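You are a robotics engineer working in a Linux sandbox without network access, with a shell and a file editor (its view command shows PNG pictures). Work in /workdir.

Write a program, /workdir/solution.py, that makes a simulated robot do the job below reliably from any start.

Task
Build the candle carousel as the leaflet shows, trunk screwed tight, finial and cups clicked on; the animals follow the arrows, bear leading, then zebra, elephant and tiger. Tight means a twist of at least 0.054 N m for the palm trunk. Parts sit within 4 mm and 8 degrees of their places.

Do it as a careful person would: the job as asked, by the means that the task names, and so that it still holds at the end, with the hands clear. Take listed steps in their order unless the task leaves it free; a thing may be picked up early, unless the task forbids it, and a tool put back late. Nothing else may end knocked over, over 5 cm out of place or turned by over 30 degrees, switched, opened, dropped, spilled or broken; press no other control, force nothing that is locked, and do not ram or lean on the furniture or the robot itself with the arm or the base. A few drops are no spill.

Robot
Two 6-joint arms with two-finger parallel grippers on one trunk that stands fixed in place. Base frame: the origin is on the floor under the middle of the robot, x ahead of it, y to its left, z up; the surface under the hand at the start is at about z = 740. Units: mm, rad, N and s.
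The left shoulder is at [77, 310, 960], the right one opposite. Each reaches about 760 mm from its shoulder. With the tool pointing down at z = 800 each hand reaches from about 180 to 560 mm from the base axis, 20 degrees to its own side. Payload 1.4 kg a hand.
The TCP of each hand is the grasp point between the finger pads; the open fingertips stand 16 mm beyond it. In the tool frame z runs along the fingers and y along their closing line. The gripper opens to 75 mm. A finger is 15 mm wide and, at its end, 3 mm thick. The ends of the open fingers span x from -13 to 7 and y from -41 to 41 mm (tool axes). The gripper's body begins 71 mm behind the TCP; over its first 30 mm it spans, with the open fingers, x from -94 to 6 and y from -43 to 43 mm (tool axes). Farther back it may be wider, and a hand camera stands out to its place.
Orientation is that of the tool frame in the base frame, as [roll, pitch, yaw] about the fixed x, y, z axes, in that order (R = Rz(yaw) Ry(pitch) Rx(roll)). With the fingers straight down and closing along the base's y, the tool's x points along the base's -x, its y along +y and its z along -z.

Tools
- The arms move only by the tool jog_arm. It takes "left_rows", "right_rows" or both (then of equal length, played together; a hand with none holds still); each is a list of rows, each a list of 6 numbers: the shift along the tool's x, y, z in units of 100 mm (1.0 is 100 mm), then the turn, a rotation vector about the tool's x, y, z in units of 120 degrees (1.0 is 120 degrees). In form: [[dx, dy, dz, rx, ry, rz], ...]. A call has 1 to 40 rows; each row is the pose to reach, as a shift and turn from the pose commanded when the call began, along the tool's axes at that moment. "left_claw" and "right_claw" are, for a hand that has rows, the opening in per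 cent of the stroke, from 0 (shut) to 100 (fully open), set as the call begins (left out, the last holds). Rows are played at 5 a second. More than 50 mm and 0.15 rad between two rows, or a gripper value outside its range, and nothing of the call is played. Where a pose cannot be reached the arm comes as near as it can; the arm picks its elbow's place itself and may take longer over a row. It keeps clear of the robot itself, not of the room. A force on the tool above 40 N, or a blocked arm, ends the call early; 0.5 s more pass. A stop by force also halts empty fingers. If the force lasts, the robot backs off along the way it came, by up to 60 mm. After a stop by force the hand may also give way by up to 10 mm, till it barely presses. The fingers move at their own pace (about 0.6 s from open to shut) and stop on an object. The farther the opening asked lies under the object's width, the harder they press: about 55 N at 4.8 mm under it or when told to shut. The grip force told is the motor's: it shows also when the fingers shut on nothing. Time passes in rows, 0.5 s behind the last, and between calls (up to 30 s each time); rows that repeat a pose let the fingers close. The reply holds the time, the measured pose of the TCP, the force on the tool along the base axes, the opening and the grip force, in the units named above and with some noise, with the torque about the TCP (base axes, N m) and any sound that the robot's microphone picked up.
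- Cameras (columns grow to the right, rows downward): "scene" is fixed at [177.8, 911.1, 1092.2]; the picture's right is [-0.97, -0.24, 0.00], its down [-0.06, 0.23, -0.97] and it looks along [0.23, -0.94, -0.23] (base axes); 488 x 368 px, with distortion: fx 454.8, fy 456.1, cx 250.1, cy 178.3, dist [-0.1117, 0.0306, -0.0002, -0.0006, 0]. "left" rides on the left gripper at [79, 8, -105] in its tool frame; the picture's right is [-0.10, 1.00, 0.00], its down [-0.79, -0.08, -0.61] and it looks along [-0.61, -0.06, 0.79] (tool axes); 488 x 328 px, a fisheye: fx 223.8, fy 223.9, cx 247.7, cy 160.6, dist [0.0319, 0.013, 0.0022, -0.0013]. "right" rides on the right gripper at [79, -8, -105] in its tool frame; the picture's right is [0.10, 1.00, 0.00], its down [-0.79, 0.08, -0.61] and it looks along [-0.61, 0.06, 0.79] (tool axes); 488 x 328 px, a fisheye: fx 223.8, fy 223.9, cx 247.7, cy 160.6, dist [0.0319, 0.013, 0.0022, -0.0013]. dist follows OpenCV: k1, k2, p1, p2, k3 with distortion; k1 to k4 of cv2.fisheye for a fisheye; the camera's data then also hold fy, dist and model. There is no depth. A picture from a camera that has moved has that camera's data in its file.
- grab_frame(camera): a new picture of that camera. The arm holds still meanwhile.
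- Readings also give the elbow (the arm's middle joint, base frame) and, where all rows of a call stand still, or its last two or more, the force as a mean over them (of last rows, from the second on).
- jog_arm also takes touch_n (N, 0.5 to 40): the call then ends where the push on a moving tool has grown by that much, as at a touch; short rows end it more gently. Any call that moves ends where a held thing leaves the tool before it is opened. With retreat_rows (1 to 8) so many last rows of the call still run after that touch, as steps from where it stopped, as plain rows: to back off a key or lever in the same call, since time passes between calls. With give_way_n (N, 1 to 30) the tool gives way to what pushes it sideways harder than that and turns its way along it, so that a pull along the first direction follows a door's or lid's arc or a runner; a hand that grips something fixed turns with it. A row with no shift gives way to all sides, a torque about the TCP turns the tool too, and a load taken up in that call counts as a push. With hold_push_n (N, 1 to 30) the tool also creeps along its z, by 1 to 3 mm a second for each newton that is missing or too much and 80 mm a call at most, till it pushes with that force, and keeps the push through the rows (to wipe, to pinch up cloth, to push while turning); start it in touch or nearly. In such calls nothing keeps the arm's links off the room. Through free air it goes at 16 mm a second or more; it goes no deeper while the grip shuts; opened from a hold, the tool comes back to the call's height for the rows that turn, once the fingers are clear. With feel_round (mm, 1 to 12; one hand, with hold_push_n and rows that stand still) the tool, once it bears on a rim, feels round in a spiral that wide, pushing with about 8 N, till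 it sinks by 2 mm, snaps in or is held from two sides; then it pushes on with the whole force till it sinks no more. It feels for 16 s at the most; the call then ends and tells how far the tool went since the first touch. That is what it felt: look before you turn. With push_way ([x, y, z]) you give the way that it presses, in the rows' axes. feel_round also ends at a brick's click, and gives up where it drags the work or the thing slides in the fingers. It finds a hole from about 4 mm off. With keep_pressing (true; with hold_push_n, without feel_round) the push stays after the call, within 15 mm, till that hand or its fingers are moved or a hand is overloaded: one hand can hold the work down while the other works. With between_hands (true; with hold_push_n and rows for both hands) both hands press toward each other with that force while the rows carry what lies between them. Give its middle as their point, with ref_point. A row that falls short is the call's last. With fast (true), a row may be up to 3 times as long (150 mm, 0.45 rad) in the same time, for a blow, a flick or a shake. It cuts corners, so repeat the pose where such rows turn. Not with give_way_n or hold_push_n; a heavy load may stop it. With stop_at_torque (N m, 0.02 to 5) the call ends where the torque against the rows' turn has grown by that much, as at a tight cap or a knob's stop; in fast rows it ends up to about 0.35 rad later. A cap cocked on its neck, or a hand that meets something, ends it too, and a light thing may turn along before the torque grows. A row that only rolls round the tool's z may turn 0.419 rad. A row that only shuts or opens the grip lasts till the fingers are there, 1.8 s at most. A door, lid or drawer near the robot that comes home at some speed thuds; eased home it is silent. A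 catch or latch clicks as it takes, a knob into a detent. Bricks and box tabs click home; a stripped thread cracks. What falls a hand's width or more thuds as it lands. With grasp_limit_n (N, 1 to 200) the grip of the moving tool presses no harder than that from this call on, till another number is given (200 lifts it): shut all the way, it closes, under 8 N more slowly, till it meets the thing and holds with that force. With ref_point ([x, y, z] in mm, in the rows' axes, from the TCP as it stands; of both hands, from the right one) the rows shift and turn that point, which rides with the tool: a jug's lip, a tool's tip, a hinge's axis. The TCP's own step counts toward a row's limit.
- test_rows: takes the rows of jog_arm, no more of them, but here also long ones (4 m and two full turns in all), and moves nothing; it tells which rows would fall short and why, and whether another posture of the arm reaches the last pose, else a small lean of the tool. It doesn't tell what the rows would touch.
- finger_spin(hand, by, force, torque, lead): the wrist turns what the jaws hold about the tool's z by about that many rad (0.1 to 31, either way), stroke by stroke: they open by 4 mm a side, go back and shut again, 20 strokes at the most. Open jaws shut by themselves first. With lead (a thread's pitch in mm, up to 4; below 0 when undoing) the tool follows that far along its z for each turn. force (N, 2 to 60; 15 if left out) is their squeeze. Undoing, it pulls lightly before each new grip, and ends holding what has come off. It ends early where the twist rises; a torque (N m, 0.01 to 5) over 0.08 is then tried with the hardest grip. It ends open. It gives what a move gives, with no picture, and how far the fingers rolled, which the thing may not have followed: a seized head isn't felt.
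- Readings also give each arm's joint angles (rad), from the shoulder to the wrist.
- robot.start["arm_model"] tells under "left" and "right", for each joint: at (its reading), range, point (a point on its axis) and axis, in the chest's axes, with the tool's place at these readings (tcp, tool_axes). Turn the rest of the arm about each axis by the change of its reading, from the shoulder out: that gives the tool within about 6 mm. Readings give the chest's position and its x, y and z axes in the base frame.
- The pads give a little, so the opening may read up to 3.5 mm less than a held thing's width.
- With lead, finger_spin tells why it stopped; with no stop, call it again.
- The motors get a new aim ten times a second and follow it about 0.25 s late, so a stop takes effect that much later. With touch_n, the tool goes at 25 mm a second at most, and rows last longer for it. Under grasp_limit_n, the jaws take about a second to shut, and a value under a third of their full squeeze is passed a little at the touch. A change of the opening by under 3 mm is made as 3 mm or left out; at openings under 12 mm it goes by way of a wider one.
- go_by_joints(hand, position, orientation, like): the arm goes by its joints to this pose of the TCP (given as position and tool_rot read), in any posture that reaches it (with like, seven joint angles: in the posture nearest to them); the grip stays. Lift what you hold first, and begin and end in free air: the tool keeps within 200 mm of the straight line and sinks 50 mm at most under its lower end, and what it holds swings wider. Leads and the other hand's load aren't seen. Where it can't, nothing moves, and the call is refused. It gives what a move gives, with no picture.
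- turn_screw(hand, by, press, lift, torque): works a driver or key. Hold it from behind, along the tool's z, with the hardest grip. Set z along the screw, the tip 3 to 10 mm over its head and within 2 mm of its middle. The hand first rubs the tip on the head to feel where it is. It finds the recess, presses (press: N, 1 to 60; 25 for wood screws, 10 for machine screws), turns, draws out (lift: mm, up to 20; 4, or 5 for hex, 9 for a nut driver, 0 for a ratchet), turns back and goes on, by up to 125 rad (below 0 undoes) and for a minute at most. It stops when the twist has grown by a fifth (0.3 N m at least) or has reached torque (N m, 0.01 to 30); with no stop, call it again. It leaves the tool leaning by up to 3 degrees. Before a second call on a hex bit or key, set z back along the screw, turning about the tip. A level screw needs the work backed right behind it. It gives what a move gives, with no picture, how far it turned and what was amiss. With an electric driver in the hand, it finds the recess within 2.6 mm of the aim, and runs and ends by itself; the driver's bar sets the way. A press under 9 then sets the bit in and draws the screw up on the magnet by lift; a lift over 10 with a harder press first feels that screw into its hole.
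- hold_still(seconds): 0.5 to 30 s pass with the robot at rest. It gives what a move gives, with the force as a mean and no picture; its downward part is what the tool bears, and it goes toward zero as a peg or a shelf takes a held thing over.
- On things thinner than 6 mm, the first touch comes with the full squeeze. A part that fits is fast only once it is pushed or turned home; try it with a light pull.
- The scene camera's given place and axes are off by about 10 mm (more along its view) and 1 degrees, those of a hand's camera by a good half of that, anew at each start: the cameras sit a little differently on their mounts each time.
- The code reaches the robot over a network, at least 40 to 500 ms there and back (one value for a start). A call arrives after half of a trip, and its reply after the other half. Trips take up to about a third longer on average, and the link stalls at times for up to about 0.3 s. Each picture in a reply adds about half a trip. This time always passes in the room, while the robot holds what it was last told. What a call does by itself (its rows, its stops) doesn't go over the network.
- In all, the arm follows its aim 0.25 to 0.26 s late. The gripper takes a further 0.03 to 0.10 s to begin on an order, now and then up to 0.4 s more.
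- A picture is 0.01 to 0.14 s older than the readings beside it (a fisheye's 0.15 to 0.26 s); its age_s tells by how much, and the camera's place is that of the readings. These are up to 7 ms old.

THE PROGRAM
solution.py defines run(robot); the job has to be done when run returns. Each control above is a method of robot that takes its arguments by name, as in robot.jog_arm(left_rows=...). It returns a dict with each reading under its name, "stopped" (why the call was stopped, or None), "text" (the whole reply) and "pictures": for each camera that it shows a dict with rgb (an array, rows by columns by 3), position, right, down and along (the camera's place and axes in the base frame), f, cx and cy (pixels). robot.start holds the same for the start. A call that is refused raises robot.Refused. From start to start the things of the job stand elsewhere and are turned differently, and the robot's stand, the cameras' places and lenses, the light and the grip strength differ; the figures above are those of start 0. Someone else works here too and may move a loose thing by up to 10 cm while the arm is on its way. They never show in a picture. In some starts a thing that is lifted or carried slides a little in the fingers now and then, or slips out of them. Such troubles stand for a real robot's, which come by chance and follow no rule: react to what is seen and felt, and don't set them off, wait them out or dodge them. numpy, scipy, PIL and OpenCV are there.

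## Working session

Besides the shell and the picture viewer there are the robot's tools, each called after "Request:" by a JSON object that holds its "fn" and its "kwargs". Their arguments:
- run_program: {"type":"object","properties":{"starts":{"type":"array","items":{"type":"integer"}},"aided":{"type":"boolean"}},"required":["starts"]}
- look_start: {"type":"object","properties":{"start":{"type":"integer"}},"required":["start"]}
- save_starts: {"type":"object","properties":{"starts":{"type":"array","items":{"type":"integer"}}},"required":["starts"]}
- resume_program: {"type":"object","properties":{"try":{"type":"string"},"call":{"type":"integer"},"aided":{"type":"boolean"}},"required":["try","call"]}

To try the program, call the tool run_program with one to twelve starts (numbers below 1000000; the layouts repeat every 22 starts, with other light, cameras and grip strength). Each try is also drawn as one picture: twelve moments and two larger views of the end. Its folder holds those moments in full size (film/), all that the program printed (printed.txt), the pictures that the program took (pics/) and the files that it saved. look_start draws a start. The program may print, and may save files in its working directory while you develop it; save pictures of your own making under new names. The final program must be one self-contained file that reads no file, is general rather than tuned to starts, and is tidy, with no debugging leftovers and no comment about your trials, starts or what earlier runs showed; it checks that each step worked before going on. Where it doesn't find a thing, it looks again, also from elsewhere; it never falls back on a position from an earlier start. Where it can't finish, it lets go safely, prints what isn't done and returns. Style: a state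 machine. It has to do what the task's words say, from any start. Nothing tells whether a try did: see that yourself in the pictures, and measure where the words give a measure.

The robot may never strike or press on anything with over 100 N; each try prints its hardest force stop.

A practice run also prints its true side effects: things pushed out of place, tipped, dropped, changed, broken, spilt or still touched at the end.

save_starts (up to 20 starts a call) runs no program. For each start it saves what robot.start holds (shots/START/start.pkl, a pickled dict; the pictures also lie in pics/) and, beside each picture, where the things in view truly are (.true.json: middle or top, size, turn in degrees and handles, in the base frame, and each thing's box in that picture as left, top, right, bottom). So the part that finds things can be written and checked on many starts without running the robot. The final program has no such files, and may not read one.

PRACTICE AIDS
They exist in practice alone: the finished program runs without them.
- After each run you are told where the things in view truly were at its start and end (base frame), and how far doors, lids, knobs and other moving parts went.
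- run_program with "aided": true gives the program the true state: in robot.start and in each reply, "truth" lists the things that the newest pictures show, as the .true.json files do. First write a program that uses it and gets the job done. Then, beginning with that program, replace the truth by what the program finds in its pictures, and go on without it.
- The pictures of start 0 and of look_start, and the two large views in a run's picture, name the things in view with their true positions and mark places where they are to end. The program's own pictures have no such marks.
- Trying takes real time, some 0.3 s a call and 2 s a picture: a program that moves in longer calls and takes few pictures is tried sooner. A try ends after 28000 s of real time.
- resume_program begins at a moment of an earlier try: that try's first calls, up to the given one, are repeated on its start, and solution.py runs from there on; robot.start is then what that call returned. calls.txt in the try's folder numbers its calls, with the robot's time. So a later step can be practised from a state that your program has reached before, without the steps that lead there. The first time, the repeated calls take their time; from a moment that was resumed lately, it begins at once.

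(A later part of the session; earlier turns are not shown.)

```bash
cd /workdir && ls && cat mk.sh && wc -l src/*.py && cat src/a_kin.py src/b_cam.py
```

```text
__pycache__
an1.py
an2.py
an3.py
ba.py
base_x.py
cal0.py
f1.py
f2.py
f3.py
fitm.py
geo.py
k1.pkl
k1.py
k2.py
kin.py
lib.py
m1.py
m2.py
m3.py
m4.py
m5.py
m6.py
m7.py
m8.py
m9.py
mk.sh
pics
runs
shots
solution.py
src
start0
tab.py
up.py
v
viz.py
#!/bin/bash
cd /workdir; cat src/a_kin.py src/b_cam.py src/c_cal.py src/x_arm.py src/$1.py > solution.py; python3 -m py_compile solution.py && echo built
  133 src/a_kin.py
  121 src/b_cam.py
  118 src/c_cal.py
  180 src/d_parts.py
  139 src/e_fit.py
  113 src/x_arm.py
   79 src/x_col.py
   26 src/x_e3.py
   22 src/x_e4.py
    7 src/x_e5.py
   37 src/x_e6.py
  975 total
import re

import cv2
import numpy as np
from scipy import linalg, ndimage, sparse
from scipy.spatial.transform import Rotation

cv2.setNumThreads(1)

# ---------------------------------------------------------------- geometry

UP = np.array([0.0, 0.0, 1.0])
DOWN = np.diag([-1.0, 1.0, -1.0])
TABLE = 740.0


def rot_x(a):
    c, s = np.cos(a), np.sin(a)
    return np.array([[1, 0, 0], [0, c, -s], [0, s, c]])


def rot_y(a):
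    c, s = np.cos(a), np.sin(a)
    return np.array([[c, 0, s], [0, 1, 0], [-s, 0, c]])


def rot_z(a):
    c, s = np.cos(a), np.sin(a)
    return np.array([[c, -s, 0], [s, c, 0], [0, 0, 1]])


def turn(vector):
    return Rotation.from_rotvec(vector).as_matrix()


def turn_between(a, b):
    """The rotation vector, in base axes, that takes orientation a to b."""
    return Rotation.from_matrix(b @ a.T).as_rotvec()


def wrap(angle, period=2 * np.pi):
    return (angle + period / 2) % period - period / 2


def norm(v):
    return np.linalg.norm(v, axis=-1)


def unit(v):
    return v / np.maximum(norm(v), 1e-9)[..., None]


def heading(angle):
    return np.array([np.cos(angle), np.sin(angle), 0.0])


def bearing(v):
    return np.arctan2(v[1], v[0])


def skew(v):
    o = np.zeros(len(v))
    return np.stack([o, -v[:, 2], v[:, 1], v[:, 2], o, -v[:, 0], -v[:, 1], v[:, 0], o], 1).reshape(-1, 3, 3)


def tool_axes(yaw, pitch, roll=0.0):
    """Fingers down, swung forward by pitch and facing yaw (rad)."""
    return rot_z(yaw) @ rot_y(-pitch) @ rot_x(roll) @ DOWN


# -------------------------------------------------------------- kinematics

SIDES = ("right", "left")
SHOULDER = {"right": np.array([60.0, -300.0, 960.0]), "left": np.array([60.0, 300.0, 960.0])}
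UPPER_ARM, FOREARM, FOREARM_BEND, WRIST_LINK = 264.0, np.hypot(245, 60), np.arctan2(245, 60), 74.0
WRIST_TO_TCP = np.array([44.0, 0.0, 166.3])
JOINT_LOW = np.array([-2.5, -1.535, -1.535, -3.106, -1.535, -2.059])
JOINT_HIGH = np.array([2.5, 2.059, 1.483, -0.035, 1.535, 2.059])


def chain(side, q):
    """Joint origins, joint axes, TCP and tool axes for six joint angles."""
    swing = rot_z(q[0])
    pitch_axis = swing[:, 1]
    link = swing @ rot_y(q[1] + q[2] + q[3])
    shoulder = SHOULDER[side] + 20 * swing[:, 0]
    elbow = shoulder + UPPER_ARM * (swing @ rot_y(q[1]))[:, 2]
    hinge = elbow + FOREARM * (swing @ rot_y(q[1] + q[2] + FOREARM_BEND))[:, 2]
    wrist = hinge - WRIST_LINK * link[:, 2]
    axes = link @ rot_x(q[4]) @ rot_z(q[5]) @ DOWN
    return (np.array([SHOULDER[side], shoulder, elbow, hinge, wrist, wrist]),
            np.array([UP, pitch_axis, pitch_axis, pitch_axis, link[:, 0], -axes[:, 2]]),
            wrist + axes @ WRIST_TO_TCP, axes)


def forward(side, q):
    return chain(side, q)[2:]


def jacobian(side, q, point=None):
    """Shift of a point that rides with the tool, and its turn, for each joint."""
    origins, joint_axes, tcp, _ = chain(side, q)
    return np.vstack([np.cross(joint_axes, (tcp if point is None else point) - origins).T, joint_axes.T])


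def inverse(side, position, axes):
    """Joint angles for poses, with the reach (mm) and joint travel (rad) left over."""
    wrist = position - axes @ WRIST_TO_TCP - SHOULDER[side]
    q0 = np.arctan2(wrist[..., 1], wrist[..., 0])
    c, s = np.cos(q0)[..., None], np.sin(q0)[..., None]
    m = axes @ DOWN
    ahead, across = c * m[..., 0, :] + s * m[..., 1, :], c * m[..., 1, :] - s * m[..., 0, :]
    lean = np.arctan2(ahead[..., 2], m[..., 2, 2])
    x = np.hypot(wrist[..., 0], wrist[..., 1]) - 20 + WRIST_LINK * np.sin(lean)
    z = wrist[..., 2] + WRIST_LINK * np.cos(lean)
    span = np.hypot(x, z)
    bend = np.arccos(np.clip((span ** 2 - UPPER_ARM ** 2 - FOREARM ** 2) / (2 * UPPER_ARM * FOREARM), -1, 1))
    q1 = np.arctan2(x, z) - np.arctan2(FOREARM * np.sin(bend), UPPER_ARM + FOREARM * np.cos(bend))
    q2 = bend - FOREARM_BEND
    q = np.stack([q0, q1, q2, lean - q1 - q2, np.arcsin(np.clip(-across[..., 2], -1, 1)),
                  np.arctan2(across[..., 0], across[..., 1])], -1)
    return q, UPPER_ARM + FOREARM - span, np.minimum(q - JOINT_LOW, JOINT_HIGH - q).min(-1)


def holding_torques(side, q):
    """Rough torques (N m) with which the joints bear the arm's weight."""
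    origins, joint_axes, tcp, axes = chain(side, q)
    masses = ((1.5, origins[1:3].mean(0), 2), (1.0, origins[2:4].mean(0), 3),
              (0.8, origins[4], 4), (0.7, origins[4] + 70 * axes[:, 2], 6))
    torques = np.zeros(6)
    for mass, centre, joints in masses:
        torques[:joints] += 9.81e-3 * mass * np.cross(joint_axes, centre - origins)[:joints, 2]
    return torques

# ----------------------------------------------------------------- cameras

MOUNT = {"right": (np.array([79.25, -7.8, -104.8]), turn([-0.5336, -0.4841, 1.4153])),
         "left": (np.array([79.25, 7.8, -104.8]), turn([-0.4966, -0.5476, 1.6016]))}
SAG = np.array([0.0, 0.8, 0.6, 6.0, 20.0, 0.0]) * 1e-3   # rad per N m of holding torque
PLAY = 2.0e-3                                            # backlash of the first joint, rad


class Lens:
    """The fisheye model of a hand camera."""

    def __init__(self, picture):
        self.focal = np.array([picture["f"], picture["fy"]])
        self.centre = np.array([picture["cx"], picture["cy"]])
        self.terms = np.r_[np.asarray(picture["dist"])[::-1], 1.0]
        self.size = np.array(picture["rgb"].shape[1::-1])
        self.angles = np.linspace(0, 1.5, 1500)
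        self.radii = self.angles * np.polyval(self.terms, self.angles ** 2)

    def pixels(self, points):
        r = np.maximum(np.hypot(points[..., 0], points[..., 1]), 1e-9)
        angle = np.minimum(np.arctan2(r, points[..., 2]), 1.5)
        scale = angle * np.polyval(self.terms, angle * angle) / r
        return self.centre + self.focal * points[..., :2] * scale[..., None]

    def rays(self, pixels):
        flat = (pixels - self.centre) / self.focal
        r = np.maximum(norm(flat), 1e-9)
        angle = np.interp(r, self.radii, self.angles)
        return np.concatenate([flat * (np.sin(angle) / r)[..., None], np.cos(angle)[..., None]], -1)


class Calibration:
    """How one arm's joints, camera and shoulder truly sit, against what is read.

    Its values: six joint offsets, the camera's shift and twist on its mount, and
    the TCP's error in the middle of the arm's range.
    """

    def __init__(self, side):
        self.side = side
        self.values = np.zeros(15)
        middle = inverse(side, SHOULDER[side] + [260, 0, 0], DOWN)[0]
        self.lever = jacobian(side, middle)[:3]

    def stand(self):
        return self.values[12:] - self.lever @ self.values[:6]

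    def true_joints(self, q):
        return q + self.values[:6] - SAG * holding_torques(self.side, q)

    def motor_joints(self, q):
        return q - self.values[:6] + SAG * holding_torques(self.side, q)

    def forward(self, true_joints):
        position, axes = forward(self.side, true_joints)
        return position + self.stand(), axes

    def inverse(self, position, axes):
        return inverse(self.side, position - self.stand(), axes)

    def mount(self):
        place, axes = MOUNT[self.side]
        return place + self.values[6:9], turn(self.values[9:12]) @ axes


class Shot:
    """A hand camera's picture and where the hand was when it was taken."""

    def __init__(self, rgb, lens, calibration, joints, width):
        self.rgb, self.lens, self.calibration, self.joints, self.width = rgb, lens, calibration, joints, width
        self.side = calibration.side
        self.slack = np.zeros(6)
        self.covered = hand_mask(self, 3)
        self.locate()

    def locate(self):
        self.true_joints = self.calibration.true_joints(self.joints) + self.slack
        self.tcp, self.tool = self.calibration.forward(self.true_joints)
        place, axes = self.calibration.mount()
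        self.place, self.axes = self.tcp + self.tool @ place, self.tool @ axes

    def pixels(self, points):
        return self.lens.pixels((points - self.place) @ self.axes)

    def rays(self, pixels):
        return self.lens.rays(pixels) @ self.axes.T

    def on_level(self, pixels, z):
        rays = self.rays(pixels)
        return self.place + rays * ((z - self.place[2]) / np.minimum(rays[..., 2], -1e-3))[..., None]


def joints_of_picture(side, picture):
    """The motor angles that go with a picture's camera place."""
    place, axes = MOUNT[side]
    tool = Rotation.from_matrix(np.array([picture["right"], picture["down"], picture["along"]]).T @ axes.T).as_matrix()
    return inverse(side, np.asarray(picture["position"]) - tool @ place, tool)[0]


# A finger in slices: z along the tool, its back's x, its thickness.  Its front lies at x = FINGER_FRONT.
FINGER = np.array([[15.0, -4, 2.5], [5, -13, 3.8], [-15, -30, 7], [-28, -43, 12.5], [-42, -61, 18], [-55, -88, 23], [-72, -94, 23]])
FINGER_FRONT = 7.0


def hand_mask(shot, margin):
    """The pixels that the picture's own hand, or the rim of the lens, covers."""
    place, axes = shot.calibration.mount()
    blocks = [[(x, y, z) for x in np.linspace(-94, 7, 4) for y in np.linspace(-45, 45, 7) for z in (-67, -100, -140)]]
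    for side in (-1, 1):
        for pair in zip(FINGER, FINGER[1:]):
            blocks.append([(x, side * (shot.width / 2 + y), z) for z, back, thick in pair
                           for x, y in ((FINGER_FRONT, 0), (FINGER_FRONT, thick), (back, 0), (back, 3))])
    mask = np.zeros(shot.rgb.shape[:2], np.uint8)
    for block in blocks:
        outline = cv2.convexHull(shot.lens.pixels((np.array(block) - place) @ axes).astype(np.float32))
        cv2.fillConvexPoly(mask, np.round(outline * 16).astype(np.int32), 1, shift=4)
    rows, columns = np.ogrid[:mask.shape[0], :mask.shape[1]]
    mask |= np.hypot(columns - shot.lens.centre[0], rows - shot.lens.centre[1]) > 1.1 * shot.lens.focal[0]
    return cv2.dilate(mask, cv2.getStructuringElement(cv2.MORPH_ELLIPSE, (2 * margin + 1,) * 2)) > 0
```

```bash
cd /workdir && cat src/c_cal.py src/d_parts.py
```

```text
# -------------------------------------------------------- self-calibration

CALIBRATION_SPREAD = np.r_[0.012, 0.008, 0.008, 0.035, 0.035, 0.02, [5.0] * 3, [0.008] * 3, [3.0] * 3]
JOINT_SLACK = np.array([0.8, 0.5, 0.5, 0.5, 0.6, 0.5]) * 1e-3


def features(shot):
    """Rays and descriptors of the corners that a picture shows beside the hand."""
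    sift = cv2.SIFT_create(contrastThreshold=0.015, enable_precise_upscale=True)
    points, codes = sift.detectAndCompute(cv2.cvtColor(shot.rgb, cv2.COLOR_RGB2GRAY),
                                          (~hand_mask(shot, 6)).astype(np.uint8))
    small = [i for i, point in enumerate(points) if point.size < 10]
    if len(small) < 2:
        return np.tile(UP, (2, 1)), np.zeros((2, 128), np.float32)
    codes = codes[small]
    return shot.lens.rays(np.array([points[i].pt for i in small])), np.sqrt(codes / codes.sum(1, keepdims=True))


def match_features(codes):
    """Pairs of feature numbers that look alike, counted through all pictures."""
    first = np.cumsum([0] + [len(c) for c in codes])
    pairs = []
    for i in range(len(codes)):
        for j in range(i):
            alike = codes[i] @ codes[j].T
            rows, best = np.arange(len(alike)), alike.argmax(1)
            mutual = alike.argmax(0)[best] == rows
            score = alike[rows, best]
            alike[rows, best] = 0
            good = mutual & (1 - score < 0.55 * (1 - alike.max(1)))
            pairs.append(np.stack([first[i] + rows[good], first[j] + best[good]], 1))
    return np.vstack(pairs)


def link_tracks(shots, shot_of, rays, pairs, tolerance):
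    """Joins the pairs whose rays meet into points seen thrice or more."""
    origins = np.array([s.place for s in shots])[shot_of]
    ways = np.einsum("nij,nj->ni", np.array([s.axes for s in shots])[shot_of], rays)
    a, b = pairs.T
    normal, base = np.cross(ways[a], ways[b]), origins[b] - origins[a]
    square = np.maximum((normal ** 2).sum(1), 1e-9)
    along_a = (np.cross(base, ways[b]) * normal).sum(1) / square
    along_b = (np.cross(base, ways[a]) * normal).sum(1) / square
    end_a, end_b = origins[a] + ways[a] * along_a[:, None], origins[b] + ways[b] * along_b[:, None]
    meet = ((np.minimum(along_a, along_b) > 60) & (np.maximum(along_a, along_b) < 1000)
            & (norm(end_a - end_b) < tolerance * (along_a + along_b) / 2) & (end_a[:, 2] > TABLE - 20 - 800 * tolerance))
    graph = sparse.coo_matrix((np.ones(meet.sum()), (a[meet], b[meet])), shape=(len(rays),) * 2)
    label = sparse.csgraph.connected_components(graph, directed=False)[1]
    key = label * len(shots) + shot_of
    keep = np.bincount(key)[key] == 1
    keep &= np.bincount(label[keep], minlength=label.max() + 1)[label] >= 3
    point_of = np.unique(label[keep], return_inverse=True)[1]
    across = np.eye(3) - ways[keep, :, None] * ways[keep, None]
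    matrices = sum_by(point_of, across) + 1e-6 * np.eye(3)
    targets = sum_by(point_of, np.einsum("nij,nj->ni", across, origins[keep]))
    return keep, point_of, np.linalg.solve(matrices, targets[..., None])[..., 0]


def sum_by(index, values, count=None):
    total = np.zeros((count or index.max() + 1,) + values.shape[1:])
    np.add.at(total, index, values)
    return total


def adjust_bundle(shots, calibrations, shot_of, point_of, rays, points, scale):
    """One Gauss-Newton step on the calibrations, the pictures' joints and the points."""
    count, focal = len(shots), shots[0].lens.focal[0]
    to_point = points[point_of] - np.array([s.place for s in shots])[shot_of]
    way = unit(to_point)
    seen = np.einsum("nij,nj->ni", np.array([s.axes for s in shots])[shot_of], rays)
    error = (way - seen) * focal
    weight = (1 / (1 + (norm(error) / scale) ** 2) / max(0.7 * scale, 0.5))[:, None, None]
    by_point = weight * (np.eye(3) - way[:, :, None] * way[:, None]) * (focal / norm(to_point))[:, None, None]
    by_camera = np.concatenate([-by_point, weight * skew(seen) * focal], 2)
    weighted = error[..., None] * weight
    point_inverse = np.linalg.inv(sum_by(point_of, by_point.mT @ by_point) + 1e-6 * np.eye(3))
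    point_slope = sum_by(point_of, by_point.mT @ weighted)[..., 0]
    coupling = np.zeros((count, 6, len(points), 3))
    coupling[shot_of, :, point_of, :] = by_camera.mT @ by_point
    eased = np.einsum("apj,pjk->apk", coupling.reshape(6 * count, -1, 3), point_inverse).reshape(6 * count, -1)
    coupling = coupling.reshape(6 * count, -1)
    normal = linalg.block_diag(*sum_by(shot_of, by_camera.mT @ by_camera, count)) - eased @ coupling.T
    slope = sum_by(shot_of, by_camera.mT @ weighted, count).ravel() - eased @ point_slope.ravel()

    link = np.zeros((6 * count, 30 + 6 * count))
    for i, shot in enumerate(shots):
        by_joint = jacobian(shot.side, shot.true_joints, shot.place - shot.calibration.stand())
        by_value = np.hstack([by_joint, np.kron(np.eye(2), shot.tool), np.eye(6, 3)])
        by_value[:3, :6] -= shot.calibration.lever
        first = 15 * SIDES.index(shot.side)
        link[6 * i:6 * i + 6, first:first + 15] = by_value
        link[6 * i:6 * i + 6, 30 + 6 * i:36 + 6 * i] = by_joint
    state = np.concatenate([c.values for c in calibrations] + [s.slack for s in shots])
    prior = np.r_[np.tile(CALIBRATION_SPREAD, 2), np.tile(JOINT_SLACK, count)] ** -2
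    normal, slope = link.T @ normal @ link + np.diag(prior), link.T @ slope + prior * state
    step = -np.linalg.solve(normal, slope)
    adjust_bundle.cov = np.linalg.inv(normal)  # DEBUG
    state += step
    for i, calibration in enumerate(calibrations):
        calibration.values = state[15 * i:15 * i + 15]
    for i, shot in enumerate(shots):
        shot.slack = state[30 + 6 * i:36 + 6 * i]
        shot.locate()
    pull = point_slope + (coupling.T @ (link @ step)).reshape(-1, 3)
    return points - np.einsum("pjk,pk->pj", point_inverse, pull), norm(error)


def calibrate(shots, calibrations):
    """Fits both arms' calibrations to the pictures; gives each picture's count of agreeing corners."""
    rays, codes = zip(*(features(s) for s in shots))
    shot_of = np.repeat(np.arange(len(shots)), [len(r) for r in rays])
    rays, pairs = np.vstack(rays), match_features(codes)
    for tolerance, scales in ((0.12, (30, 20, 12, 8, 5, 3, 2)), (0.012, (2, 1.5, 1, 1, 1))):
        keep, point_of, points = link_tracks(shots, shot_of, rays, pairs, tolerance)
        for scale in scales:
            points, error = adjust_bundle(shots, calibrations, shot_of[keep], point_of, rays[keep], points, scale)
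    return np.bincount(shot_of[keep][error < 1], minlength=len(shots))

# ------------------------------------------------------------------ shapes

class Solid:
    """An anticlockwise outline in x and z, spun round z or drawn out to both sides along y."""

    CELL, BORDER = 0.25, 24.0

    def __init__(self, outline, half_width=None, at=(0, 0, 0), plain=False):
        self.outline, self.half_width, self.at = np.array(outline, float), half_width, np.array(at, float)
        whole = self.outline
        if half_width is None and whole[:, 0].min() == 0:
            whole = np.where(whole[:, :1] == 0, whole - [3, 0], whole)
        self.low, self.high = whole.min(0) - self.BORDER, whole.max(0) + self.BORDER
        inside = np.zeros(np.ceil((self.high - self.low) / self.CELL).astype(int)[::-1] + 1, np.uint8)
        cv2.fillPoly(inside, [np.round((whole - self.low) / self.CELL * 16).astype(np.int32)], 1, shift=4)
        outer, inner = (cv2.distanceTransform(m, cv2.DIST_L2, cv2.DIST_MASK_PRECISE) for m in (1 - inside, inside))
        self.field = (outer - inner + inside) * self.CELL
        self.edges = np.zeros((0, 4, 3)) if plain else self.spun_edges() if half_width is None else self.drawn_edges()
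        self.edges[:, 0] += self.at
        reach = np.abs(self.outline[:, 0]).max()
        across = reach if half_width is None else half_width
        self.box = self.at + [[-reach, -across, self.outline[:, 1].min()], [reach, across, self.outline[:, 1].max()]]

    def sides(self):
        """For each side of the outline: its start and run, its normal and that of the side before."""
        start = np.insert(self.outline, 1, 0, axis=1)
        run = np.roll(start, -1, 0) - start
        normal = unit(np.cross(run, [0, 1, 0])) * -1
        return zip(start, run, normal, np.roll(normal, 1, 0))

    def spun_edges(self):
        """Bits of edge as rows of: middle, run, and the normals of the two faces that meet there."""
        count = int(np.clip(self.outline[:, 0].max() * 5, 24, 160))
        step = 2 * np.pi / count
        bits = []
        for start, run, normal, before in self.sides():
            if start[0] > 0:
                bits.append([start, [0, start[0] * step, 0], normal, before])
            if run[2] != 0 and start[0] + run[0] / 2 > 0:
                bits += [[p, r, rot_z(step / 2) @ normal, rot_z(-step / 2) @ normal] for p, r in cut(start, run)]
        return np.vstack([np.array(bits) @ rot_z(step * k).T for k in range(count)])

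    def drawn_edges(self):
        out = np.array([0.0, 1.0, 0.0])
        bits = []
        for start, run, normal, before in self.sides():
            bits += [[p, r, normal, before] for p, r in cut(start - self.half_width * out, 2 * self.half_width * out)]
            for way in (out, -out):
                bits += [[p, r, normal, way] for p, r in cut(start + self.half_width * way, run)]
        return np.array(bits)

    def distance(self, points):
        p = points - self.at
        flat = np.stack([np.hypot(p[:, 0], p[:, 1]) if self.half_width is None else p[:, 0], p[:, 2]], 1)
        near = np.clip(flat, self.low, self.high)
        column, row = ((near - self.low) / self.CELL + 0.5).astype(int).T
        distance = np.maximum(self.field[row, column], np.where(flat == near, -np.inf, self.BORDER).max(1))
        if self.half_width is None:
            return distance
        beside = np.abs(p[:, 1]) - self.half_width
        return np.where(np.minimum(distance, beside) > 0, np.hypot(distance, beside), np.maximum(distance, beside))


def cut(start, run):
    """A straight line in bits, each as its middle and its run."""
    count = int(np.clip(np.ceil(norm(run) / 1.3), 1, 50))
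    return [(start + run * (k + 0.5) / count, run / count) for k in range(count)]


def drawing(corners, z):
    """The edges of a closed figure on a level face."""
    start = np.insert(np.array(corners, float), 2, z, axis=1)
    return np.array([[p, r, UP, UP] for a, b in zip(start, np.roll(start, -1, 0)) for p, r in cut(a, b - a)])


def rod(radius, top, bottom=0.0, **rest):
    return Solid([(0, bottom), (radius, bottom), (radius, top), (0, top)], **rest)


def tube(radius, bore, top):
    return Solid([(bore, 0), (radius, 0), (radius, top), (bore, top)])


def pin(radius, top, bottom, bevel, **rest):
    return Solid([(0, bottom), (radius, bottom), (radius, top - bevel), (radius - bevel, top), (0, top)], **rest)


def block(length, width, height, **rest):
    return Solid([(-length / 2, 0), (length / 2, 0), (length / 2, height), (-length / 2, height)], width / 2, **rest)


class Shape:
    """Solids and drawn figures that make up a part; its origin is the middle of its underside."""

    def __init__(self, *solids, figures=()):
        self.solids = solids
        self.edges = np.vstack([s.edges for s in solids] + list(figures))
        bend = (self.edges[:, 2] * self.edges[:, 3]).sum(1)
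        self.sharp = (bend < 0.8) | (np.arange(len(bend)) >= sum(len(s.edges) for s in solids))
        self.box = np.array([np.min([s.box[0] for s in solids], 0), np.max([s.box[1] for s in solids], 0)])
        self.height = self.box[1, 2]

    def distance(self, points):
        return np.min([s.distance(points) for s in self.solids], 0)


def animal(outline):
    return Shape(block(30, 16, 8), Solid(outline, 6.0))


QUARTERS = np.arange(4) * np.pi / 2
BASE_TOP, STUD_RADIUS, STUD_TOP = 17.0, 78.0, 27.0
DISC_TOP, POCKET_FLOOR, POCKET_RADIUS, HUB_TOP = 11.0, 4.0, 35.0, 33.0
WOOD_TOP = 68.0
RACK_TOP, RACK_FLOOR = 18.0, 8.0
POCKET = np.array([[-8.5, -15.5], [8.5, -15.5], [8.5, 15.5], [-8.5, 15.5]]) + [POCKET_RADIUS, 0]

RACK_CANDLES = np.array([[x, 25.0, RACK_FLOOR] for x in (-102.5, -52.5, -2.5, 47.5)])
RACK_TRUNK = np.array([102.5, -25.0, RACK_FLOOR])
CIRCLE = np.array([heading(a)[:2] for a in np.arange(20) * np.pi / 10])

SHAPES = {
    "rack": Shape(block(249, 92, RACK_TOP), figures=[drawing(9.3 * CIRCLE + [x, -25], RACK_TOP) for x in RACK_CANDLES[:, 0]]),
    "base": Shape(Solid([(0, 0), (96, 0), (98, 2), (98, 12), (93, BASE_TOP), (0, BASE_TOP)]), pin(3, 60, BASE_TOP, 1),
                  *(pin(3, STUD_TOP, BASE_TOP, 0.8, at=STUD_RADIUS * heading(a + np.pi / 4)) for a in QUARTERS)),
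    "collar": Shape(tube(10, 3.25, 16)),
    "turntable": Shape(rod(54, DISC_TOP), rod(10, HUB_TOP, DISC_TOP), pin(3, 43, HUB_TOP, 0.8),
                       figures=[drawing(POCKET @ rot_z(a)[:2, :2].T, DISC_TOP) for a in QUARTERS]),
    "bear": animal([(-14.3, 8), (-5.5, 8), (-5, 15), (3, 15.5), (3.5, 8), (12, 8), (11.5, 20), (22, 23), (22.2, 25),
                    (20.5, 28.5), (16.5, 30), (15, 35), (12, 35.3), (10, 32.5), (4, 35.5), (-8, 34.8), (-15.3, 30.5),
                    (-16.5, 18.5)]),
    "zebra": animal([(-14, 8), (-8.8, 8), (-8, 21.2), (5.8, 21.2), (6.6, 8), (11.2, 8), (11.5, 24.2), (14.4, 34),
                     (19.6, 30.5), (22, 33.2), (12.2, 45.5), (4.7, 33), (-11, 33), (-13.8, 31), (-16.2, 26),
                     (-17.2, 19.3), (-14.3, 21.2)]),
    "elephant": animal([(-15, 8), (-7.2, 8), (-6.5, 17.3), (2.2, 17.2), (2.5, 8), (9.6, 8), (10, 23.2), (15.6, 24.2),
                        (17.4, 11.7), (21, 11.7), (22.2, 22.7), (20.5, 33.5), (15.2, 39.8), (8.4, 40.4), (3.5, 37.5),
                        (-8.2, 37.8), (-15, 33.5), (-17.4, 24.7)]),
    "tiger": animal([(-13.5, 8), (-7.9, 8), (-6.9, 17.2), (6.7, 17.2), (7.7, 8), (13.3, 8), (13.4, 21.5), (19, 22.5),
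                     (22, 25.5), (21.3, 29.5), (18, 32), (16.5, 34.5), (11, 29.5), (-12.5, 28.7), (-16, 27.8),
                     (-18.4, 35.6), (-20.7, 34.6), (-18.4, 25.3), (-14.5, 22.8)]),
    "trunk": Shape(rod(8.6, WOOD_TOP), pin(3, 130, WOOD_TOP, 1)),
    "crown": Shape(tube(8, 3.3, 22), rod(36, 9, plain=True)),
    "fan": Shape(tube(11, 3.3, 28), rod(66, 13, plain=True)),
    "finial": Shape(Solid([(3.2, 0), (9, 0), (9, 2.5), (6, 3.5), (6.2, 6), (8.2, 8.5), (9.8, 11.2), (10.3, 14), (9.7, 17),
                           (8, 19.8), (5.5, 22), (2.8, 23.8), (0, 26), (0, 12), (3.2, 12)])),
    "cup": Shape(Solid([(0, 0), (8.7, 0), (8.7, 11), (14, 13), (14, 14), (8.7, 13.5), (8.7, 30), (7.2, 30), (7.2, 14),
                        (0, 14)])),
    "candle": Shape(Solid([(0, 0), (6.5, 0), (6.5, 53), (1.5, 62), (0, 62)])),
}


class Thing:
    """A shape at a place."""

    def __init__(self, name, position, axes=np.eye(3), shape=None):
        self.name, self.position, self.axes = name, np.array(position, float), axes
        self.shape = shape or SHAPES[name]

    def point(self, local):
        return self.position + np.asarray(local, float) @ self.axes.T

    def middle(self):
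        return self.point(self.shape.box.mean(0))

    def yaw(self):
        return bearing(self.axes[:, 0])

    def moved(self, position=None, axes=None):
        return Thing(self.name, self.position if position is None else position,
                     self.axes if axes is None else axes, self.shape)

    def distance(self, points, limit=Solid.BORDER):
        """How far points lie outside it, up to the limit."""
        local = (points - self.position) @ self.axes
        near = ((local > self.shape.box[0] - limit) & (local < self.shape.box[1] + limit)).all(-1)
        distance = np.full(near.shape, limit)
        if near.any():
            distance[near] = np.minimum(self.shape.distance(local[near]), limit)
        return distance
```

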